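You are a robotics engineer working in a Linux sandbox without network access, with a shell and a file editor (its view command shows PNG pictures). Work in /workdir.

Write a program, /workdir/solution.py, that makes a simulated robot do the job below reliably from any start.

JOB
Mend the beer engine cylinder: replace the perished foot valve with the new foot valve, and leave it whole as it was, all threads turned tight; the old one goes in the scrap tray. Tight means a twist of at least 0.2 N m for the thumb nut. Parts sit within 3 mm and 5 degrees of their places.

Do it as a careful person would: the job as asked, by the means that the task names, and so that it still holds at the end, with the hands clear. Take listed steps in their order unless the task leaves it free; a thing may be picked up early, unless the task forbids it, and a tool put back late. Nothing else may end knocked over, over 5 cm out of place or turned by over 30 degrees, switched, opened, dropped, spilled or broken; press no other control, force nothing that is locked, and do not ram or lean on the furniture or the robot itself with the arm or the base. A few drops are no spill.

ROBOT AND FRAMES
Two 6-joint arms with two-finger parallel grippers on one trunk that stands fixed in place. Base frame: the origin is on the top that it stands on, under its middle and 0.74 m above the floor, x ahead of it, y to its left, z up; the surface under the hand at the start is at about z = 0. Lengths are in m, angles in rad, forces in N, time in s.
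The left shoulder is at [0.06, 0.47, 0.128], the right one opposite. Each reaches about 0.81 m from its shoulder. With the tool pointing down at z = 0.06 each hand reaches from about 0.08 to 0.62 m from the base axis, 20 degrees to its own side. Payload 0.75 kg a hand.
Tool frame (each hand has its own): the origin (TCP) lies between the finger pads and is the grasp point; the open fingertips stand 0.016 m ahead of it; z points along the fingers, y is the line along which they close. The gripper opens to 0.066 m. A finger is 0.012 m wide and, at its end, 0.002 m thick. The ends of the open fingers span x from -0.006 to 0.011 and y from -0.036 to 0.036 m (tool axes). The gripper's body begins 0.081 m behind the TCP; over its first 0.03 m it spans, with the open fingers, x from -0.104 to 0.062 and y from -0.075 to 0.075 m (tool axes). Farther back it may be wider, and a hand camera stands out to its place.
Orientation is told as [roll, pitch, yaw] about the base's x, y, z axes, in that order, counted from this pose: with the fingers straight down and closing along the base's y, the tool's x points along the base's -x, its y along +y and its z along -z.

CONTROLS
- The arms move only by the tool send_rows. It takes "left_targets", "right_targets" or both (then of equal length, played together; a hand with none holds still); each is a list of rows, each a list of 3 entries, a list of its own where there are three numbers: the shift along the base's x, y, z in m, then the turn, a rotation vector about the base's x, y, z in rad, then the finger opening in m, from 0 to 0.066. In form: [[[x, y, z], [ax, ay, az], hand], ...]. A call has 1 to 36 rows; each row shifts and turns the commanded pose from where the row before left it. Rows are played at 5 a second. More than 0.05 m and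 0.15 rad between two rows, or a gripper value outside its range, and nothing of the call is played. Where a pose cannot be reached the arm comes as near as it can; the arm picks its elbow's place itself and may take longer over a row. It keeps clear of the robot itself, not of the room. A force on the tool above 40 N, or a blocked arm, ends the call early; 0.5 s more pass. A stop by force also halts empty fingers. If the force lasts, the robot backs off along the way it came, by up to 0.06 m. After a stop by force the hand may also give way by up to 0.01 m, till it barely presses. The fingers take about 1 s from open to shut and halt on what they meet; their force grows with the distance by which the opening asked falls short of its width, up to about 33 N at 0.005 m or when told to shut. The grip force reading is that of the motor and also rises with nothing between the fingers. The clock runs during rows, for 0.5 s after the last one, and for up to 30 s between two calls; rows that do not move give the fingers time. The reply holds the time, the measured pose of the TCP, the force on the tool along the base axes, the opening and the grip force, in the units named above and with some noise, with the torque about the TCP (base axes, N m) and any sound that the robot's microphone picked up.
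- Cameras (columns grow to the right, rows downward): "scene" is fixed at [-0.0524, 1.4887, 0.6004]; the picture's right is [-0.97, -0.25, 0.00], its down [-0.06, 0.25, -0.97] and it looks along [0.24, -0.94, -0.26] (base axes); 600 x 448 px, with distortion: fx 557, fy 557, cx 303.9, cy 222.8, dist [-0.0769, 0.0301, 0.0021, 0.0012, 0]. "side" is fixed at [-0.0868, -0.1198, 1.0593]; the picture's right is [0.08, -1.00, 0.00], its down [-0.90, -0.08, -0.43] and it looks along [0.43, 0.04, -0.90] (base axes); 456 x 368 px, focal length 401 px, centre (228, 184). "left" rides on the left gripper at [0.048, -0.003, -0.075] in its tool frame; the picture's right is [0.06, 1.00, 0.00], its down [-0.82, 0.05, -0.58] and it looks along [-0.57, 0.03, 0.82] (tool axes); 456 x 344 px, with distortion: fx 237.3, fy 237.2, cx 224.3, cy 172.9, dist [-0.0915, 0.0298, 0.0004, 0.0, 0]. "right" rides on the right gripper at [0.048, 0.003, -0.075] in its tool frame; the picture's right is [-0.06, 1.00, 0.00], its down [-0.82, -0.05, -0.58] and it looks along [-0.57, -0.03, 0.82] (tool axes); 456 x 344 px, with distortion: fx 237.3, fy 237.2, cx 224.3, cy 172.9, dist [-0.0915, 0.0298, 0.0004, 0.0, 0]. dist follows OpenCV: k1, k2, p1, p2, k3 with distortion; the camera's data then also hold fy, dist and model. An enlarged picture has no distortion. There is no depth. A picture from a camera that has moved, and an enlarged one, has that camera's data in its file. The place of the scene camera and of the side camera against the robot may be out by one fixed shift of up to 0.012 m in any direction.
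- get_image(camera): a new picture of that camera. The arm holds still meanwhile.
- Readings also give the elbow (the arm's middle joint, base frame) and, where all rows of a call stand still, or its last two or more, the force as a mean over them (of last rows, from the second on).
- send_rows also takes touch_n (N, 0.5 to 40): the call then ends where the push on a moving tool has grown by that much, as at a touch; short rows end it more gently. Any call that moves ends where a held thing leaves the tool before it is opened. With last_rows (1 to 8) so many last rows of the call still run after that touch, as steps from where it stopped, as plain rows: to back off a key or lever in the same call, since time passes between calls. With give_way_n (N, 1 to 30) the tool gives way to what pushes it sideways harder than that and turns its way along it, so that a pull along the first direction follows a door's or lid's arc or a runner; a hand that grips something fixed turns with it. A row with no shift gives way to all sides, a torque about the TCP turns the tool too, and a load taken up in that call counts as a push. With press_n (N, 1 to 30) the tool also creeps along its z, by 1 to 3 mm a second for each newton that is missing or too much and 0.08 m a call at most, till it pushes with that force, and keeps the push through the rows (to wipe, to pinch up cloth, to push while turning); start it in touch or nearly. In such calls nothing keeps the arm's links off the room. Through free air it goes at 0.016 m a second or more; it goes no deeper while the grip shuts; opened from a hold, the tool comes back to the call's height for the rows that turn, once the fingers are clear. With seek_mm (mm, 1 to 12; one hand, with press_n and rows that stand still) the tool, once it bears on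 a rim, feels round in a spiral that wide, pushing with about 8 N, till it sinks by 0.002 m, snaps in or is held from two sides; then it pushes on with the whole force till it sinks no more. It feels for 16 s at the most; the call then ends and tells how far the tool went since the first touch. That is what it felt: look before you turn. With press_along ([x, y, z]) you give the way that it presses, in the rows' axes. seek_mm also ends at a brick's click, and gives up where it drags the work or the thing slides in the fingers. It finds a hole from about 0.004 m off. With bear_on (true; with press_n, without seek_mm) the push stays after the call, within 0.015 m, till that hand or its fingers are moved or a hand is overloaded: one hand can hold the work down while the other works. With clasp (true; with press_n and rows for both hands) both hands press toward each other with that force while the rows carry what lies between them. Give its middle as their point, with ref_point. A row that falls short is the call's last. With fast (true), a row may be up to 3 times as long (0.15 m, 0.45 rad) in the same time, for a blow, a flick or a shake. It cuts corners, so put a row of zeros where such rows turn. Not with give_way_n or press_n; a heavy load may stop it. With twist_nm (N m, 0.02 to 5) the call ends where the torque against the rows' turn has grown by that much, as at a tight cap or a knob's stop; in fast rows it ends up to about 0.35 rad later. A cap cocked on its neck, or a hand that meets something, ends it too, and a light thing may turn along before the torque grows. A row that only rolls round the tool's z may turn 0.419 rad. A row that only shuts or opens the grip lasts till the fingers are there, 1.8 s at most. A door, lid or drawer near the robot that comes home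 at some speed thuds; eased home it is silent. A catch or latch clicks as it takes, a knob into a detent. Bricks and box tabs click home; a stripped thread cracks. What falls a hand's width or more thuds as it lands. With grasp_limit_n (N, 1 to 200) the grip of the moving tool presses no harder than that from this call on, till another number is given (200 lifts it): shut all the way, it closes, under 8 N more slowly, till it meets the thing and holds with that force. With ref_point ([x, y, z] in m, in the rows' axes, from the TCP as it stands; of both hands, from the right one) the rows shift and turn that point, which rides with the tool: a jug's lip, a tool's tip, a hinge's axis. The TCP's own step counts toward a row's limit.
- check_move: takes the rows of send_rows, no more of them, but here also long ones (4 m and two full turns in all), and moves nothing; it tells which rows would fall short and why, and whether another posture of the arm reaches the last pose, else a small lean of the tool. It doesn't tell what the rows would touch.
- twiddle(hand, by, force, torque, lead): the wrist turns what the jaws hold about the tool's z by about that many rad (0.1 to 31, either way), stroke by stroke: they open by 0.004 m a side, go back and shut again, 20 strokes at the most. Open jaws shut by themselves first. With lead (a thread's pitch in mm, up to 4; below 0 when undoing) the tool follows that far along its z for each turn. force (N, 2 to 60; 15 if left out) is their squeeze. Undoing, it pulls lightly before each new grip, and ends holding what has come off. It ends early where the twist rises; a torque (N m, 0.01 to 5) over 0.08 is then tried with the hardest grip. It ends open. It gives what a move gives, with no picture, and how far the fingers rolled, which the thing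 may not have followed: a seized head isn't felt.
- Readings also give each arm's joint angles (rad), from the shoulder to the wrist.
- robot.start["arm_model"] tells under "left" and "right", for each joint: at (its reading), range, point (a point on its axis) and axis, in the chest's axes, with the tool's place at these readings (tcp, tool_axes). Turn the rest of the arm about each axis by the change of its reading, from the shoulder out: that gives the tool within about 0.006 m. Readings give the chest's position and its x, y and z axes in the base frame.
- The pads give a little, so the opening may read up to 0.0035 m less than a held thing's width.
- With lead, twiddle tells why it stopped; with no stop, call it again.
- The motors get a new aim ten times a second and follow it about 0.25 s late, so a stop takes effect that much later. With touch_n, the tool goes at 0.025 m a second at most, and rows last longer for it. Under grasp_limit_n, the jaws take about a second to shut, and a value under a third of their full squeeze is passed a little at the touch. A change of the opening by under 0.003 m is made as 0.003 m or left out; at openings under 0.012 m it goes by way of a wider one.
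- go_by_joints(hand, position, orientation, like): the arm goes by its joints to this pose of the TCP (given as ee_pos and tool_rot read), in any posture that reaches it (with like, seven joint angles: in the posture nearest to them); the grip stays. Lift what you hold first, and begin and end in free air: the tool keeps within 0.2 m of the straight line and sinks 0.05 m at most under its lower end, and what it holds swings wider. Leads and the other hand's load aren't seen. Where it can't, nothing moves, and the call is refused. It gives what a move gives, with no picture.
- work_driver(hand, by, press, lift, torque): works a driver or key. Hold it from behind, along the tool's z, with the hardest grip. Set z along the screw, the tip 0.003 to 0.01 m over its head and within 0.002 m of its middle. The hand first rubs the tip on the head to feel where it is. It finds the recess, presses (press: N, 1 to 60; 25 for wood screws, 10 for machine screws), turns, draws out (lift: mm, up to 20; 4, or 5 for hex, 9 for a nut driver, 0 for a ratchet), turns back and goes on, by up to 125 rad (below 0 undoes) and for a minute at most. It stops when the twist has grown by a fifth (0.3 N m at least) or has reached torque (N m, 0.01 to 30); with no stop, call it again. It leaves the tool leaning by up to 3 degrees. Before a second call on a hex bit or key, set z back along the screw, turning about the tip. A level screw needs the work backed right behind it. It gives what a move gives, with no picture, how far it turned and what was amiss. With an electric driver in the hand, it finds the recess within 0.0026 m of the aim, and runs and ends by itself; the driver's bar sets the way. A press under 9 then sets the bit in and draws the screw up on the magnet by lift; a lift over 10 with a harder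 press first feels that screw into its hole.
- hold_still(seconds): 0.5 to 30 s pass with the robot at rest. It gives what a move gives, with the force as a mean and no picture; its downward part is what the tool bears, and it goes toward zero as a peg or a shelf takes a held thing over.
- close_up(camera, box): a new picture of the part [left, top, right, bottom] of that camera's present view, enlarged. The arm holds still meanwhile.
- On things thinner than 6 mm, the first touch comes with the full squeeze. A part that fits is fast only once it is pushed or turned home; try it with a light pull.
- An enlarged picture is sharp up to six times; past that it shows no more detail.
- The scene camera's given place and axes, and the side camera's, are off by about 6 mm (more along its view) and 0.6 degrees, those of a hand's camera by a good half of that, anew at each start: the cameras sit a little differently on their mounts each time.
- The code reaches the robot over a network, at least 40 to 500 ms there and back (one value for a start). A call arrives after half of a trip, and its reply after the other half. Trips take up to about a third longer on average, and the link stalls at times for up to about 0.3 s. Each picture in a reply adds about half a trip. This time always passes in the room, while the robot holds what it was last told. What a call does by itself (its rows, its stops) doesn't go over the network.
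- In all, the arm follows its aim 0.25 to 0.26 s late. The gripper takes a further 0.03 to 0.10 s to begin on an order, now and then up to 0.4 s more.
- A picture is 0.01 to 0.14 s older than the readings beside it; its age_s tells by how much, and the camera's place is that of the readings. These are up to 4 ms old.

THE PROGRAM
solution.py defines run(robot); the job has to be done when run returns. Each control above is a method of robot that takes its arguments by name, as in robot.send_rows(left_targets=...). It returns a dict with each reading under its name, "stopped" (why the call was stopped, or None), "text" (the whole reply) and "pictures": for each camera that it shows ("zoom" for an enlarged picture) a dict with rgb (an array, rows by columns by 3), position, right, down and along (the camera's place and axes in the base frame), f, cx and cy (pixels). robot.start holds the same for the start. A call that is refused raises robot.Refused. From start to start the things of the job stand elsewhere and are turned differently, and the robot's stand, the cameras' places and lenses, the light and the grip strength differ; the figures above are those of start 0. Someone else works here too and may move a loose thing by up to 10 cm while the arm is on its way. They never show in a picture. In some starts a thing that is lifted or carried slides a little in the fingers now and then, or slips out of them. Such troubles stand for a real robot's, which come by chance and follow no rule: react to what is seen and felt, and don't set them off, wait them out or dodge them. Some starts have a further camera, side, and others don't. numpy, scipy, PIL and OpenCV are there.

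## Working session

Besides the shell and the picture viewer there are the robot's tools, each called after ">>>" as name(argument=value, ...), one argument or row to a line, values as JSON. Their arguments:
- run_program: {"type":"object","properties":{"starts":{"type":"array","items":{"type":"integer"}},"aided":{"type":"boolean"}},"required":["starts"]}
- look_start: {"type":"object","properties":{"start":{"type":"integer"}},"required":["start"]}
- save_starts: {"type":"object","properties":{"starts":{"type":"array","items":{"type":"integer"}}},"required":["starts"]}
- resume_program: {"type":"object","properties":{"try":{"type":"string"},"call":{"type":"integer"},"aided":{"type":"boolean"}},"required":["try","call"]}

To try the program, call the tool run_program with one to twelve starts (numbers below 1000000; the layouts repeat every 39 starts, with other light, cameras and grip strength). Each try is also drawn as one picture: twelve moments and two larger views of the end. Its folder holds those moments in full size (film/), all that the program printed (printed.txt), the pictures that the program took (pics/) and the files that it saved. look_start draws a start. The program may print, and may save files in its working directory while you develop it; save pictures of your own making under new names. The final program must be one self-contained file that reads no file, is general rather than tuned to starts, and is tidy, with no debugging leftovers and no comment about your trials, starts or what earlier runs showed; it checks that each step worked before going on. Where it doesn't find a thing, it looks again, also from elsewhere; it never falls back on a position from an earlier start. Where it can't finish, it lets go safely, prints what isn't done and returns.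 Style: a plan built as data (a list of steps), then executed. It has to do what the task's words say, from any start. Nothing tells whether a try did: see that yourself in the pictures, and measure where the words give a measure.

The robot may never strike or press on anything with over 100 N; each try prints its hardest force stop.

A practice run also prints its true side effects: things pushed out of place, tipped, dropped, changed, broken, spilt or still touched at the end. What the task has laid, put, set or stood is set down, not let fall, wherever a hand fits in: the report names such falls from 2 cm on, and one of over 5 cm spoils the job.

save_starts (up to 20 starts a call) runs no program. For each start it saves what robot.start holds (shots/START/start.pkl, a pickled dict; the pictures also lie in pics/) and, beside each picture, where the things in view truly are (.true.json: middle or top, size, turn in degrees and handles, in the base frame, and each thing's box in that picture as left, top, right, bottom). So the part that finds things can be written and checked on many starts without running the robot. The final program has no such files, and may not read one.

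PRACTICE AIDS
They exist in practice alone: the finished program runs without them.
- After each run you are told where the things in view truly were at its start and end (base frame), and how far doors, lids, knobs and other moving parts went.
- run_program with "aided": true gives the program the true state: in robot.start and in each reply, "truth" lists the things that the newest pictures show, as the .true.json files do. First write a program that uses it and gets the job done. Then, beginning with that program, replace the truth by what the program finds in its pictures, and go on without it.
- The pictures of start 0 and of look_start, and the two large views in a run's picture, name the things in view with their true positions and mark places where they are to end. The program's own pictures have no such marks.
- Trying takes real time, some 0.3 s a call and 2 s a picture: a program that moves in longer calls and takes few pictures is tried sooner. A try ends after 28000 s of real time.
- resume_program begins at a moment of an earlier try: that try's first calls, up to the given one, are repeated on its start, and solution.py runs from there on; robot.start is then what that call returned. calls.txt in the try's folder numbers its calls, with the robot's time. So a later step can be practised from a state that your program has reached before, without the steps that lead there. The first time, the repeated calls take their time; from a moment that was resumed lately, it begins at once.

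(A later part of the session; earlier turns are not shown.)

```bash
cd /workdir && wc -l src/*.py && cat src/a_geom.py src/b_view.py src/c_parts.py
```

```text
  256 src/a_geom.py
  206 src/b_view.py
  166 src/c_parts.py
  329 src/d_arm.py
   86 src/e_bench.py
  139 src/f_hand.py
  180 src/g_sight.py
  375 src/h_work.py
   53 src/i_plan.py
 1790 total
"""Replaces the foot valve of a beer engine cylinder, with the left arm and the camera on its hand."""

from dataclasses import dataclass
from functools import cached_property, lru_cache

import cv2
import numpy as np
from scipy.spatial import ConvexHull
from scipy.spatial.transform import Rotation


class Trouble(Exception):
    """A step did not work."""


# ---------------------------------------------------------------- poses

UP = np.array([0.0, 0.0, 1.0])
TOOL_DOWN = np.diag([-1.0, 1.0, -1.0])
DEG = np.pi / 180


def rot(vector):
    return Rotation.from_rotvec(vector).as_matrix()


def rotvec(matrix):
    return Rotation.from_matrix(matrix[:3, :3]).as_rotvec()


def pose(place=(0, 0, 0), axes=None):
    out = np.eye(4)
    out[:3, 3] = place
    if axes is not None:
        out[:3, :3] = axes
    return out


def inv(T):
    return pose(-T[:3, :3].T @ T[:3, 3], T[:3, :3].T)


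def apply(T, points):
    return np.asarray(points) @ T[:3, :3].T + T[:3, 3]


def unit(v):
    return v / np.maximum(np.linalg.norm(v, axis=-1, keepdims=True), 1e-12)


def wrap(angle):
    return (angle + np.pi) % (2 * np.pi) - np.pi


def standing(x, y, z=0.0, yaw=0.0):
    return pose((x, y, z), rot(UP * yaw))


def spin(angle):
    return standing(0, 0, 0, angle)


def pitched(angle):
    return pose(axes=rot((0, angle, 0)))


def raised(T, height):
    return pose(UP * height) @ T


def yaw_of(T):
    return np.arctan2(T[1, 0], T[0, 0])


def tilt_of(T):
    return np.arccos(np.clip(T[2, 2], -1, 1))


def nudged(T, step):
    """T shifted by step[:3] and turned by step[3:], both in its own axes."""
    return T @ pose(step[:3], rot(step[3:]))


def step_between(A, B):
    """The shift and turn in A's axes that take A to B."""
    D = inv(A) @ B
    return np.r_[D[:3, 3], rotvec(D)]


def gap_between(A, B):
    """The shift and turn in the outer axes that take A to B."""
    return np.r_[B[:3, 3] - A[:3, 3], rotvec(B[:3, :3] @ A[:3, :3].T)]


def adjoint(T):
    """Maps a small step in T's own axes to one in the outer axes."""
    R = T[:3, :3]
    return np.block([[R, np.cross(T[:3, 3], R.T).T], [np.zeros((3, 3)), R]])


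def doubt(T, frame, shifts, turns):
    """The covariance, in T's axes, of shifts along and turns about the axes of another frame."""
    A = adjoint(inv(T) @ frame)
    return A @ np.diag(np.r_[shifts, turns] ** 2) @ A.T


def tool_axes(yaw, lean=(0.0, 0.0)):
    return rot((lean[0], lean[1], 0.0)) @ rot(UP * yaw) @ TOOL_DOWN


def tool_angles(T):
    """The yaw and lean for which tool_axes gives T's axes."""
    across = np.cross(-UP, T[:3, 2])
    lean = unit(across) * np.arctan2(np.linalg.norm(across), -T[2, 2])
    return yaw_of(rot(-lean) @ T[:3, :3] @ TOOL_DOWN), lean[:2]


def between(A, B, turn, shares):
    """Tool poses on the straight way from A to B; of the ways to turn, the one nearest to turn is taken."""
    (yaw0, lean0), (yaw1, lean1) = tool_angles(A), tool_angles(B)
    turn += wrap(yaw1 - yaw0 - turn)
    return [pose(A[:3, 3] + (B[:3, 3] - A[:3, 3]) * s, tool_axes(yaw0 + turn * s, lean0 + (lean1 - lean0) * s))
            for s in shares]


# ---------------------------------------------------------------- solids


def spaced(a, b, gap):
    return np.linspace(a, b, int(np.linalg.norm(np.subtract(b, a)) / gap) + 2)


def segment(a, b, gap):
    n = max(2, int(np.linalg.norm(b - a) / gap))
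    return a + (b - a) * ((np.arange(n) + 0.5) / n)[:, None], np.tile(unit(b - a), (n, 1))


class Round:
    """A cylinder along z; drawn names what shows as edges: top, bottom, sides, and the bore's inner rim."""

    def __init__(self, radius, z0, z1, drawn="tbs", bore=0.0, at=(0.0, 0.0)):
        self.radius, self.z0, self.z1, self.bore = radius, z0, z1, bore
        self.at, self.drawn = np.array(at, float), drawn

    def ring(self, r, z, gap):
        a = np.linspace(0, 2 * np.pi, max(16, int(2 * np.pi * r / gap)), endpoint=False)
        c, s = np.cos(a), np.sin(a)
        return np.c_[self.at[0] + r * c, self.at[1] + r * s, 0 * a + z], np.c_[-s, c, 0 * a]

    def skin(self, gap):
        rings = [(self.radius, z) for z in spaced(self.z0, self.z1, gap)]
        rings += [(r, z) for r in spaced(self.bore, self.radius, gap) for z in (self.z0, self.z1)]
        return np.vstack([self.ring(r, z, gap)[0] for r, z in rings])

    def edges(self, eye, gap):
        rims = {"t": (self.radius, self.z1), "b": (self.radius, self.z0), "i": (self.bore, self.z1)}
        out = [self.ring(r, z, gap) for key, (r, z) in rims.items() if key in self.drawn]
        to_eye = eye[:2] - self.at
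        if "s" in self.drawn and np.hypot(*to_eye) > 1.3 * self.radius:
            for side in (-1, 1):
                a = np.arctan2(to_eye[1], to_eye[0]) + side * np.arccos(self.radius / np.hypot(*to_eye))
                foot = self.at + self.radius * np.array([np.cos(a), np.sin(a)])
                out.append(segment(np.r_[foot, self.z0], np.r_[foot, self.z1], gap))
        return out

    def within(self, radius, start, ray):
        o, d = start[:, :2] - self.at, ray[:, :2]
        a = np.maximum((d * d).sum(1), 1e-14)
        b = (o * d).sum(1) / a
        root = np.sqrt(np.maximum(b * b - ((o * o).sum(1) - radius ** 2) / a, 0))
        return -b - root, -b + root

    def blocks(self, start, ray, inset):
        dz = np.where(np.abs(ray[:, 2]) < 1e-9, 1e-9, ray[:, 2])
        ta, tb = (self.z0 + inset - start[:, 2]) / dz, (self.z1 - inset - start[:, 2]) / dz
        lo, hi = self.within(self.radius - inset, start, ray)
        lo = np.maximum(np.maximum(lo, np.minimum(ta, tb)), 0)
        hi = np.minimum(np.minimum(hi, np.maximum(ta, tb)), 1)
        hit = hi > lo + 1e-9
        if self.bore:
            a, b = self.within(self.bore + inset, start, ray)
            hit &= (a > lo) | (b < hi)
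        return hit


class Convex:
    """The convex hull of some corners; lines are the pairs of corners that show as edges."""

    def __init__(self, corners, lines=()):
        self.corners, self.lines = np.array(corners, float), lines
        hull = ConvexHull(self.corners)
        self.faces, self.planes = hull.simplices, np.unique(hull.equations.round(7), axis=0)

    def skin(self, gap):
        return np.vstack([spaced(p, q, gap) for a, b, c in self.corners[self.faces]
                          for p, q in spaced([a, a], [b, c], gap)])

    def edges(self, eye, gap):
        return [segment(self.corners[a], self.corners[b], gap) for a, b in self.lines]

    def blocks(self, start, ray, inset):
        height = start @ self.planes[:, :3].T + self.planes[:, 3] + inset
        rate = ray @ self.planes[:, :3].T
        rate = np.where(np.abs(rate) < 1e-12, 1e-12, rate)
        t = -height / rate
        return np.where(rate > 0, t, 1).min(1).clip(None, 1) > np.where(rate < 0, t, 0).max(1).clip(0, None)


class Placed:
    """A solid at a pose, which may also squash it."""

    def __init__(self, solid, T):
        self.solid, self.T, self.back = solid, T, np.linalg.inv(T)

    def skin(self, gap):
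        return apply(self.T, self.solid.skin(gap))

    def edges(self, eye, gap):
        return [(apply(self.T, points), tangents @ self.T[:3, :3].T)
                for points, tangents in self.solid.edges(apply(self.back, eye), gap)]

    def blocks(self, start, ray, inset):
        return self.solid.blocks(apply(self.back, start), ray @ self.back[:3, :3].T, inset)


def block(half_x, half_y, z0, z1, drawn="tbs", at=(0.0, 0.0)):
    corners = [(at[0] + sx * half_x, at[1] + sy * half_y, z)
               for z in (z0, z1) for sx, sy in ((1, 1), (-1, 1), (-1, -1), (1, -1))]
    lines = {"b": [(i, (i + 1) % 4) for i in range(4)], "t": [(4 + i, 4 + (i + 1) % 4) for i in range(4)],
             "s": [(i, i + 4) for i in range(4)]}
    return Convex(corners, [line for key in drawn for line in lines[key]])


def hole(radius, z, at=(0.0, 0.0)):
    return Round(radius, z - 0.0001, z, "t", at=at)


def skin(solids, gap):
    """Points all over some solids, about gap apart."""
    points = np.vstack([solid.skin(gap) for solid in solids])
    points = points[np.argsort(-np.linalg.norm(points - points.mean(0), axis=1))]
    return points[np.unique(np.round(points / (0.7 * gap)), axis=0, return_index=True)[1]]


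def hidden(points, eye, bodies, inset=0.00012):
    """Which points lie behind one of the bodies, each a list of solids with its pose."""
    out = np.zeros(len(points), bool)
    for solids, T in bodies:
        back = inv(T)
        start = apply(back, points)
        ray = apply(back, eye) - start
        for solid in solids:
            out |= solid.blocks(start, ray, inset)
    return out


# ---------------------------------------------------------------- pictures


class View:
    """A picture with its lens; places are given in the camera's own axes."""

    def __init__(self, picture):
        self.rgb = np.asarray(picture["rgb"])
        self.height, self.width = self.rgb.shape[:2]
        self.f = np.array([picture["f"], picture.get("fy", picture["f"])], float)
        self.centre = np.array([picture["cx"], picture["cy"]], float)
        self.dist = np.array(picture.get("dist", np.zeros(5)), float)
        axes = np.array([picture["right"], picture["down"], picture["along"]]).T
        self.told = pose(picture["position"], Rotation.from_matrix(axes).as_matrix())
        self.slopes = {}

    def project(self, points):
        points = np.atleast_2d(points)
        xy = points[..., :2] / np.maximum(points[..., 2:], 1e-3)
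        if self.dist.any():
            k1, k2, p1, p2, k3 = self.dist
            x, y = np.clip(xy[..., 0], -3, 3), np.clip(xy[..., 1], -3, 3)
            r = np.minimum(x * x + y * y, 2.5)
            gain = 1 + r * (k1 + r * (k2 + r * k3))
            xy = np.stack([x * gain + 2 * p1 * x * y + p2 * (r + 2 * x * x),
                           y * gain + p1 * (r + 2 * y * y) + 2 * p2 * x * y], -1)
        return xy * self.f + self.centre - 0.5

    def rays(self, pixels):
        xy = (np.atleast_2d(pixels) + 0.5 - self.centre) / self.f
        if self.dist.any():
            xy = cv2.undistortPoints(xy.reshape(-1, 1, 2).astype(float), np.eye(3), self.dist).reshape(-1, 2)
        return unit(np.c_[xy, np.ones(len(xy))])

    def inside(self, pixels, margin=1):
        return ((pixels >= margin) & (pixels <= (self.width - 1 - margin, self.height - 1 - margin))).all(-1)

    @cached_property
    def tint(self):
        """Each pixel's red and blue against its green, as logarithms, which light and shade leave much the same."""
        level = np.log(cv2.GaussianBlur(self.rgb.astype(np.float32), (0, 0), 1.0) + 6)
        return level[..., ::2] - level[..., 1:2]

    def slope(self, blur):
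        """The change of each colour along the columns and the rows, against its brightness nearby."""
        if blur not in self.slopes:
            smooth = cv2.GaussianBlur(self.rgb.astype(np.float32), (0, 0), blur)
            size = 2 * int(2 + 2 * blur) + 1
            level = cv2.blur(cv2.dilate(smooth, np.ones((size, size))), (5, 5)) + 14
            self.slopes[blur] = np.dstack([cv2.Sobel(smooth, cv2.CV_32F, dx, 1 - dx) / level * (blur / 6)
                                           for dx in (1, 0)])
        return self.slopes[blur]

    def contrast(self, pixels, normals, blur):
        """How strong an edge runs through each pixel, across its normal; edges that run otherwise count less."""
        gx, gy = (sample(self.slope(blur)[..., k:k + 3], pixels) for k in (0, 3))
        nx, ny = normals[..., 0, None], normals[..., 1, None]
        across, along = ((gx * nx + gy * ny) ** 2).sum(-1), ((gy * nx - gx * ny) ** 2).sum(-1)
        return np.sqrt(across) * (across / (across + along + 1e-12)) ** 2

    def likeness(self, wood, tint):
        """How much each pixel has this tint over the wood's; with no tint, how little it looks like bare wood."""
        if tint is not None:
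            return np.exp(-((self.tint - wood - tint) ** 2).sum(-1) / (0.33 * np.hypot(*tint)) ** 2).astype(np.float32)
        odd = np.maximum(np.linalg.norm(self.tint - wood, axis=-1) / 0.17, np.linalg.norm(self.slope(1.0), axis=-1) / 0.13)
        return (odd ** 4 / (1 + odd ** 4)).astype(np.float32)

    def covered(self, bodies):
        """Which pixels show one of the bodies."""
        u, v = np.meshgrid(np.arange(1, self.width, 3), np.arange(1, self.height, 3))
        mask = hidden(self.rays(np.c_[u.ravel(), v.ravel()]), np.zeros(3), bodies, -0.002).reshape(u.shape)
        return cv2.resize(mask.astype(np.float32), (self.width, self.height)) > 0


def sample(image, pixels):
    """An image's values at any array of pixels; zero outside it."""
    count, depth = pixels.size // 2, image.shape[2:]
    values = cv2.remap(image, np.resize(np.append(pixels, (0, 0)).astype(np.float32), (count // 512 + 1, 512, 2)), None, cv2.INTER_LINEAR)
    return values.reshape(-1, *depth)[:count].reshape(*pixels.shape[:-1], *depth)


def outline(view, solids, T, others=(), gap_px=4.0):
    """The edge points of a thing at T that the camera can see, with their tangents, in the thing's axes."""
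    eye = inv(T)[:3, 3]
    gap = gap_px * max(np.linalg.norm(eye), 0.05) / view.f[0]
    pieces = [piece for solid in solids for piece in solid.edges(eye, gap)]
    points, tangents = (np.vstack([piece[k] for piece in pieces]) for k in (0, 1))
    seen = apply(T, points)
    keep = (seen[:, 2] > 0.02) & view.inside(view.project(seen))
    keep &= np.linalg.norm(np.cross(unit(points - eye), tangents), axis=1) > np.arange(len(points)) * 0.618 % 1
    points, tangents, seen = points[keep], tangents[keep], seen[keep]
    keep = ~hidden(seen, np.zeros(3), [(solids, T), *others])
    return points[keep], tangents[keep]


def drawn(view, points, tangents, T):
    """Where edge points lie in the picture, and their normals there."""
    pixels = view.project(apply(T, points))
    along = unit(view.project(apply(T, points + 1e-4 * tangents)) - pixels)
    return pixels, along[:, ::-1] * (1, -1)


def leverage(view, points, normals, T):
    """Pixels that each edge point moves along its normal for a small step of the thing."""
    moves = np.array([np.broadcast_to(e, points.shape) for e in np.eye(3)] + [np.cross(e, points) for e in np.eye(3)])
    change = view.project(apply(T, points + 1e-5 * moves)) - view.project(apply(T, points))
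    return (change * normals).sum(-1).T / 1e-5


def nearest_edges(view, pixels, normals, reach, blur):
    """For each point, how far along its normal the likeliest edge lies and how clear that edge is (0 to 1)."""
    offsets = np.arange(-reach - 1, reach + 1.01, 0.5)
    profile = view.contrast(pixels[:, None] + offsets[None, :, None] * normals[:, None], normals[:, None], blur)
    mid = profile[:, 1:-1]
    peak = (mid > profile[:, :-2]) & (mid >= profile[:, 2:])
    clear = mid ** 2 / (mid ** 2 + 0.035 ** 2)
    merit = peak * clear * mid ** 0.3 * np.exp(-0.5 * (offsets[1:-1] / (0.6 * reach)) ** 2)
    rows, best = np.arange(len(pixels)), merit.argmax(1)
    a, b, c = (profile[rows, best + k] for k in range(3))
    shift = offsets[best + 1] + 0.25 * (a - c) / np.minimum(a - 2 * b + c, -1e-9)
    found = merit[rows, best] > 0
    return np.where(found, shift, 0), clear[rows, best] * found


@dataclass
class Fit:
    """A thing's pose in the camera's axes, what the picture tells of it, and the share of its edges that were met."""

    T: np.ndarray
    info: np.ndarray
    share: float = 0.0
    count: int = 0


def refine(view, solids, T, prior, spread, others, reaches):
    """Pull a thing's edges onto the picture's; prior and its covariance spread hold what the picture leaves open."""
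    stiff = np.linalg.inv(spread)
    for reach in reaches:
        points, tangents = outline(view, solids, T, others)
        if len(points) < 12:
            return Fit(T, np.zeros((6, 6)))
        pixels, normals = drawn(view, points, tangents, T)
        shift, clear = nearest_edges(view, pixels, normals, reach, 1.3 if reach > 3 else 0.8)
        J = leverage(view, points, normals, T)
        off, step = step_between(T, prior), np.zeros(6)
        worth = min(1.0, 60 / len(points)) / 0.5 ** 2
        for width in (reach * 0.7, reach * 0.45, reach * 0.33, reach * 0.33):
            weight = clear * worth / (1 + ((shift - J @ step) / width) ** 2) ** 2
            info = J.T @ (J * weight[:, None])
            step = np.linalg.solve(info + stiff, J.T @ (weight * shift) + stiff @ off)
        T = nudged(T, step)
    return Fit(T, info, float((clear * np.exp(-0.5 * ((shift - J @ step) / 0.8) ** 2)).mean()), len(points))


def slide(view, T, pixels, normals, reach, keep):
    """The best few turns of the camera, by up to reach pixels, that lay a thing's edges on the picture's."""
    grid = np.arange(-np.ceil(reach / 2), np.ceil(reach / 2) + 1) * 2
    shifts = np.stack(np.meshgrid(grid, grid), -1).reshape(-1, 2)
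    strength = view.contrast(pixels[:, None] + shifts[None], normals[:, None], 2.0 if reach > 12 else 1.3)
    score = (strength ** 2 / (strength ** 2 + 0.05 ** 2)).mean(0).reshape(len(grid), -1).astype(np.float32)
    tops = np.flatnonzero(score >= cv2.dilate(score, np.ones((5, 5))))
    middle = pixels.mean(0)
    return [pose(axes=rot(np.cross(view.rays(middle)[0], view.rays(middle + shifts[k])[0]))) @ T
            for k in tops[np.argsort(-score.ravel()[tops])][:keep]]


def locate(view, solids, T, spread, others=(), keep=3):
    """Fit a thing that is expected at T, within the covariance spread."""
    points, tangents = outline(view, solids, T, others, 7.0)
    if len(points) < 8:
        return Fit(T, np.zeros((6, 6)))
    pixels, normals = drawn(view, points, tangents, T)
    J = leverage(view, points, normals, T)
    leeway = np.sqrt(np.einsum("ij,jk,ik->i", J, spread, J).max())
    starts = [T] + (slide(view, T, pixels, normals, min(3 * leeway + 2, 70), keep) if leeway > 1.5 else [])
    reaches = (10, 8, 6, 4, 3, 2, 1.5) if leeway > 8 else (6, 4, 3, 2, 1.5, 1.5)
    fits = [refine(view, solids, start, T, spread, others, reaches) for start in starts]
    stiff = np.linalg.inv(spread)
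    return max(fits, key=lambda fit: fit.share - 0.003 * step_between(T, fit.T) @ stiff @ step_between(T, fit.T))


def likely_poses(view, camera, mask, shown, kind, places, keep):
    """The few places and ways of resting for which a thing's marks best cover a patch of the mask, where it is shown."""
    patch, back, shown = kind.patch or kind.radius, inv(camera), shown.astype(np.float32)
    size = patch * view.f[0] / np.linalg.norm(camera[:3, 3] - places.mean(0))
    mask = cv2.GaussianBlur(mask * shown, (0, 0), 1.2)
    merit = mask - (0.6 * cv2.GaussianBlur(mask, (0, 0), size) if kind.beside is None else 0)
    near = cv2.dilate(merit, np.ones((int(size) + 3,) * 2))
    places = places[sample(near, view.project(apply(back, places + UP * kind.marks[:, 2].mean()))) > 0.15]
    if not len(places):
        return []

    def mean_of(image, points, rest):
        sums = sample(np.dstack([image * shown, shown]), view.project(apply(back, places[:, None] + apply(rest, points))))
        return sums[..., 0].mean(1) / (0.15 + 0.85 * sums[..., 1].mean(1))

    scores = np.array([mean_of(merit, kind.marks, rest) - (0 if kind.beside is None else mean_of(mask, kind.beside, rest))
                       for rest in kind.rests])
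    best, out = scores.max(0), []
    while len(out) < keep and best.max() > 0.06:
        k = best.argmax()
        out.append(pose(places[k]) @ kind.rests[scores[:, k].argmax()])
        best[np.linalg.norm(places - places[k], axis=1) < min(1.5 * patch, 0.04)] = 0
    return out


# ---------------------------------------------------------------- the things, each in its own axes with z from its foot

OPEN, TIP_Z, PADS = 0.066, 0.016, UP * 0.011
ROD_Y, ROD_TOP, PITCH = 0.05, 0.177, 0.001
BLUE, RED, PAPER, BRASS = (-0.46, 0.83), (0.75, 0.15), (-0.15, 0.23), (0.08, -0.66)
MOST_LEAN = 50 * DEG
ALL_ROUND = tuple(range(0, 360, 15))


@dataclass(eq=False)
class Kind:
    """What a thing looks like: its solids, its tint over the wood's, where that is and isn't, and how it may lie."""

    solids: list
    tint: tuple = None
    tinted: np.ndarray = None
    beside: np.ndarray = None
    patch: float = None
    yaws: tuple = (0,)
    tilts: tuple = (0,)
    share: float = 0.42

    @cached_property
    def skin(self):
        return skin(self.solids, 0.003)

    @cached_property
    def middle(self):
        return (self.skin.min(0) + self.skin.max(0)) / 2

    @cached_property
    def radius(self):
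        return np.hypot(*(self.skin - self.middle)[:, :2].T).max()

    @cached_property
    def marks(self):
        points = skin(self.solids, self.radius / 5) if self.tinted is None else self.tinted
        return points[::len(points) // 60 + 1]

    def resting(self, tilt, yaw):
        """The pose in which it touches the bench with its middle over the origin."""
        T = spin(yaw) @ pitched(tilt)
        return pose(-np.r_[apply(T, self.middle)[:2], apply(T, self.skin)[:, 2].min()]) @ T

    @cached_property
    def rests(self):
        return [self.resting(tilt * DEG, yaw * DEG) for tilt in self.tilts
                for yaw in (ALL_ROUND[::2] if tilt % 180 else self.yaws)]


@dataclass(eq=False)
class Part(Kind):
    """A loose part of the cylinder.

    The fingertips take it tip above its foot, where it is width wide, with the tool at this yaw and lean and its axis
    aside from the tool's. It goes onto its seat at one of seat_spins; gates gives the heights of its foot at which it
    meets a close fit, and with what. Where it lies, it is taken at the height and width that girth gives.
    """

    tip: float = 0.0
    width: float = 0.0
    yaw: float = -90
    lean: float = 0.0
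    aside: float = 0.002
    spins: tuple = ALL_ROUND
    seat_spins: tuple = (0, 180)
    gates: dict = None
    girth: tuple = None
    soft: bool = False

    @property
    def opening(self):
        return min(self.width + 0.018, OPEN)

    def rest_for(self, slant):
        """The most upright tilt at which it can be set down from a grip at this slant to its axis."""
        return min(self.tilts, key=lambda tilt: (abs(tilt * DEG - slant) > MOST_LEAN, tilt)) * DEG

    @cached_property
    def hold(self):
        """Its pose in the tool's axes when it is gripped."""
        tool = pose(UP * self.tip, tool_axes(self.yaw * DEG)) @ pitched(-self.lean * DEG)
        return inv(tool @ pose((-self.aside, 0, -TIP_Z)))


def rim_of_leaflet(inset):
    """Points on the leaflet's face along its foot and its left edge, so far inside them."""
    corner, slope = np.array([-0.0965, 0.213 - inset, 0]), unit(np.array([0.1485, 0, 0.266]))
    return np.vstack([spaced(corner + slope * inset, corner + way, 0.015) for way in (slope * inset - (0, 0.3, 0), slope * 0.28)])


def walls(out, half, yaw):
    """Two facing walls of the tray, without its round corners."""
    wall = Convex([(x, y, z) for x in (out, out - 0.003) for z in (0.002, 0.026) for y in (-half, half)],
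                  [(0, 1), (2, 3), (6, 7)])
    return [Placed(wall, spin(yaw + side)) for side in (0, np.pi)]


BASE = Kind([block(0.0447, 0.0778, 0, 0.008, "tb"), block(0.034, 0.063, 0.008, 0.034),
             Round(0.0329, 0.034, 0.0382, "t", bore=0.029), block(0.022, 0.008, 0.012, 0.03, "", (0.056, 0))]
            + [Round(0.003, 0.034, ROD_TOP - 0.001, "s", at=(0, y)) for y in (-ROD_Y, ROD_Y)]
            + [hole(0.0038, 0.0083, (x, y)) for x in (-0.0373, 0.0373) for y in (-0.0702, 0.0702)])
VALVE = dict(solids=[Round(0.0035, 0, 0.016, "bs"), Round(0.014, 0.016, 0.021), Round(0.0065, 0.021, 0.033),
                     Round(0.0055, 0.033, 0.034, "t")],
             tinted=skin([Round(0.014, 0.016, 0.021, bore=0.007)], 0.003), tilts=(0, 57, 90, 122, 180),
             tip=0.024, width=0.013, yaw=-49, lean=4.5, seat_spins=(0, -82, 98, 180), gates={0.034: "base"},
             girth=(0.0185, 0.028), soft=True)
CAGE = Part([Round(0.028, 0, 0.0058, "tb"), Round(0.0242, 0.0058, 0.0107, "tb"), Round(0.0196, 0.0107, 0.0246),
             Round(0.018, 0.0246, 0.026, "t")],
            tip=0.016, width=0.039, yaw=-49, lean=4.5, seat_spins=(0, -82, 98, 180), gates={0.052: "base", 0.038: "base"})
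BARREL = Part([Round(0.028, 0, 0.115, "tbsi", bore=0.025)], share=0.33, tip=0.096, width=0.056, gates={0.045: "cage"})
PISTON = Part([Round(0.0245, 0, 0.0076), Round(0.0245, 0.0076, 0.0164, "ts"), Round(0.0245, 0.0164, 0.0227, "ts"),
               Round(0.005, 0.0227, 0.1507, "s"), Round(0.0036, 0.1507, 0.152, "t")],
              tip=0.122, width=0.01, gates={0.155: "barrel"})
COVER = Part([Round(0.024, 0, 0.006, ""), block(0.029, 0.063, 0.006, 0.016),
              Round(0.0126, 0.016, 0.032, "tsi", bore=0.0058)]
             + [hole(0.0038, 0.016, (0, y)) for y in (-ROD_Y, ROD_Y)]
             + [Round(0.0047, 0.016, 0.02, "t", at=(x, 0)) for x in (-0.0206, 0.0206)],
             yaws=ALL_ROUND[:12], tip=0.007, width=0.058, spins=(0, 180), gates={0.212: "piston", 0.171: "base", 0.155: "base"})
NUT = Part([Round(0.0074, 0, 0.004, "bs"), Round(0.0125, 0.004, 0.014, "tbsi", bore=0.0036)],
           tip=0.005, width=0.024, aside=0.0, gates={ROD_TOP: "base"})

KINDS = {
    "base": BASE, "old valve": Part(**VALVE), "new valve": Part(tint=BLUE, **VALVE), "cage": CAGE, "barrel": BARREL,
    "piston": PISTON, "cover": COVER, "left nut": NUT, "right nut": NUT,
    "tray": Kind([block(0.052, 0.037, 0, 0.004, ""), *walls(0.0545, 0.034, 0), *walls(0.0395, 0.049, np.pi / 2)],
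                 RED, yaws=ALL_ROUND[:12], share=0.42),
    "rack": Kind([block(0.02, 0.05, 0, 0.024)] + [hole(0.0043, 0.024, (0, y)) for y in (-0.025, 0.025)],
                 beside=Round(0.075, 0, 0).ring(0.075, 0.01, 0.02)[0] * (0.7, 1, 1), yaws=ALL_ROUND[:12], share=0.48),
    "leaflet": Kind([Convex([(x, y, z) for y in (-0.213, 0.213) for x, z in ((-0.0965, 0), (0.052, 0.266), (0.0965, 0))],
                            [(0, 3), (3, 4), (1, 4)])],
                    PAPER, rim_of_leaflet(0.012), rim_of_leaflet(-0.012), yaws=range(-24, 25, 4), share=0.65),
    "arm's foot": Kind([Round(0.115, 0, 0.025), Round(0.07, 0.025, 0.1)]),
    "mast": Kind([Round(0.055, 0, 0.07), Round(0.025, 0.07, 0.6)]),
}
SEATS = {
    "old valve": standing(0, 0, 0.018), "new valve": standing(0, 0, 0.018), "cage": standing(0, 0, 0.034),
    "barrel": standing(0, 0, 0.04), "piston": standing(0, 0, 0.06), "cover": standing(0, 0, 0.149),
    "left nut": standing(0, ROD_Y, 0.165), "right nut": standing(0, -ROD_Y, 0.165),
}
OUTSIDE = ["barrel", "piston", "cover", "left nut", "right nut"]
CYLINDER = Kind(BASE.solids + [Placed(solid, SEATS[name]) for name in OUTSIDE for solid in KINDS[name].solids], BRASS,
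                skin([Round(0.011, 0.175, 0.179, at=(0, y)) for y in (-ROD_Y, 0, ROD_Y)], 0.003),
                patch=0.011, yaws=range(-90, 90, 10))


def fingers(opening, margin=0.0):
    """Both fingers in the tool's axes; with a margin, a cover for all of them up to the gripper's body."""
    corners = np.array([(x, y, TIP_Z) for y in (-0.0001, 0.0016) for x in (0.0088, -0.0013)]
                       + [(x, y, -0.041) for y in (0.0053, 0.0267) for x in (0.0202, -0.0203)])
    if margin:
        corners = np.vstack([corners, [(x, y, z) for x in (-0.026, 0.024) for y in (0.005, 0.03) for z in (-0.05, -0.07)]])
        corners = corners + margin * np.c_[np.sign(corners[:, 0]), np.tile([-1, -1, 1, 1], 4), np.ones(16)]
    return [Convex((corners + (0, opening / 2, 0)) * (1, side, 1), [(0, 1), (0, 2), (1, 5), (2, 6)]) for side in (-1, 1)]


@lru_cache
def hand_points(opening):
    """Points all over the fingers, the gripper's body and its cameras, in the tool's axes."""
    plate = [(x, side * y, z) for x, y in ((0.015, 0.076), (-0.0235, 0.076), (-0.0362, 0.015), (0.02, 0.012))
             for side in (-1, 1) for z in (-0.081, -0.11)]
    return skin(fingers(opening, 0.0005) + [
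        Convex(plate), block(0.037, 0.024, -0.15, -0.1, at=(-0.067, 0)),
        block(0.02, 0.016, -0.1, -0.06, at=(0.044, 0)), Round(0.036, -0.225, -0.1)], 0.006)
```

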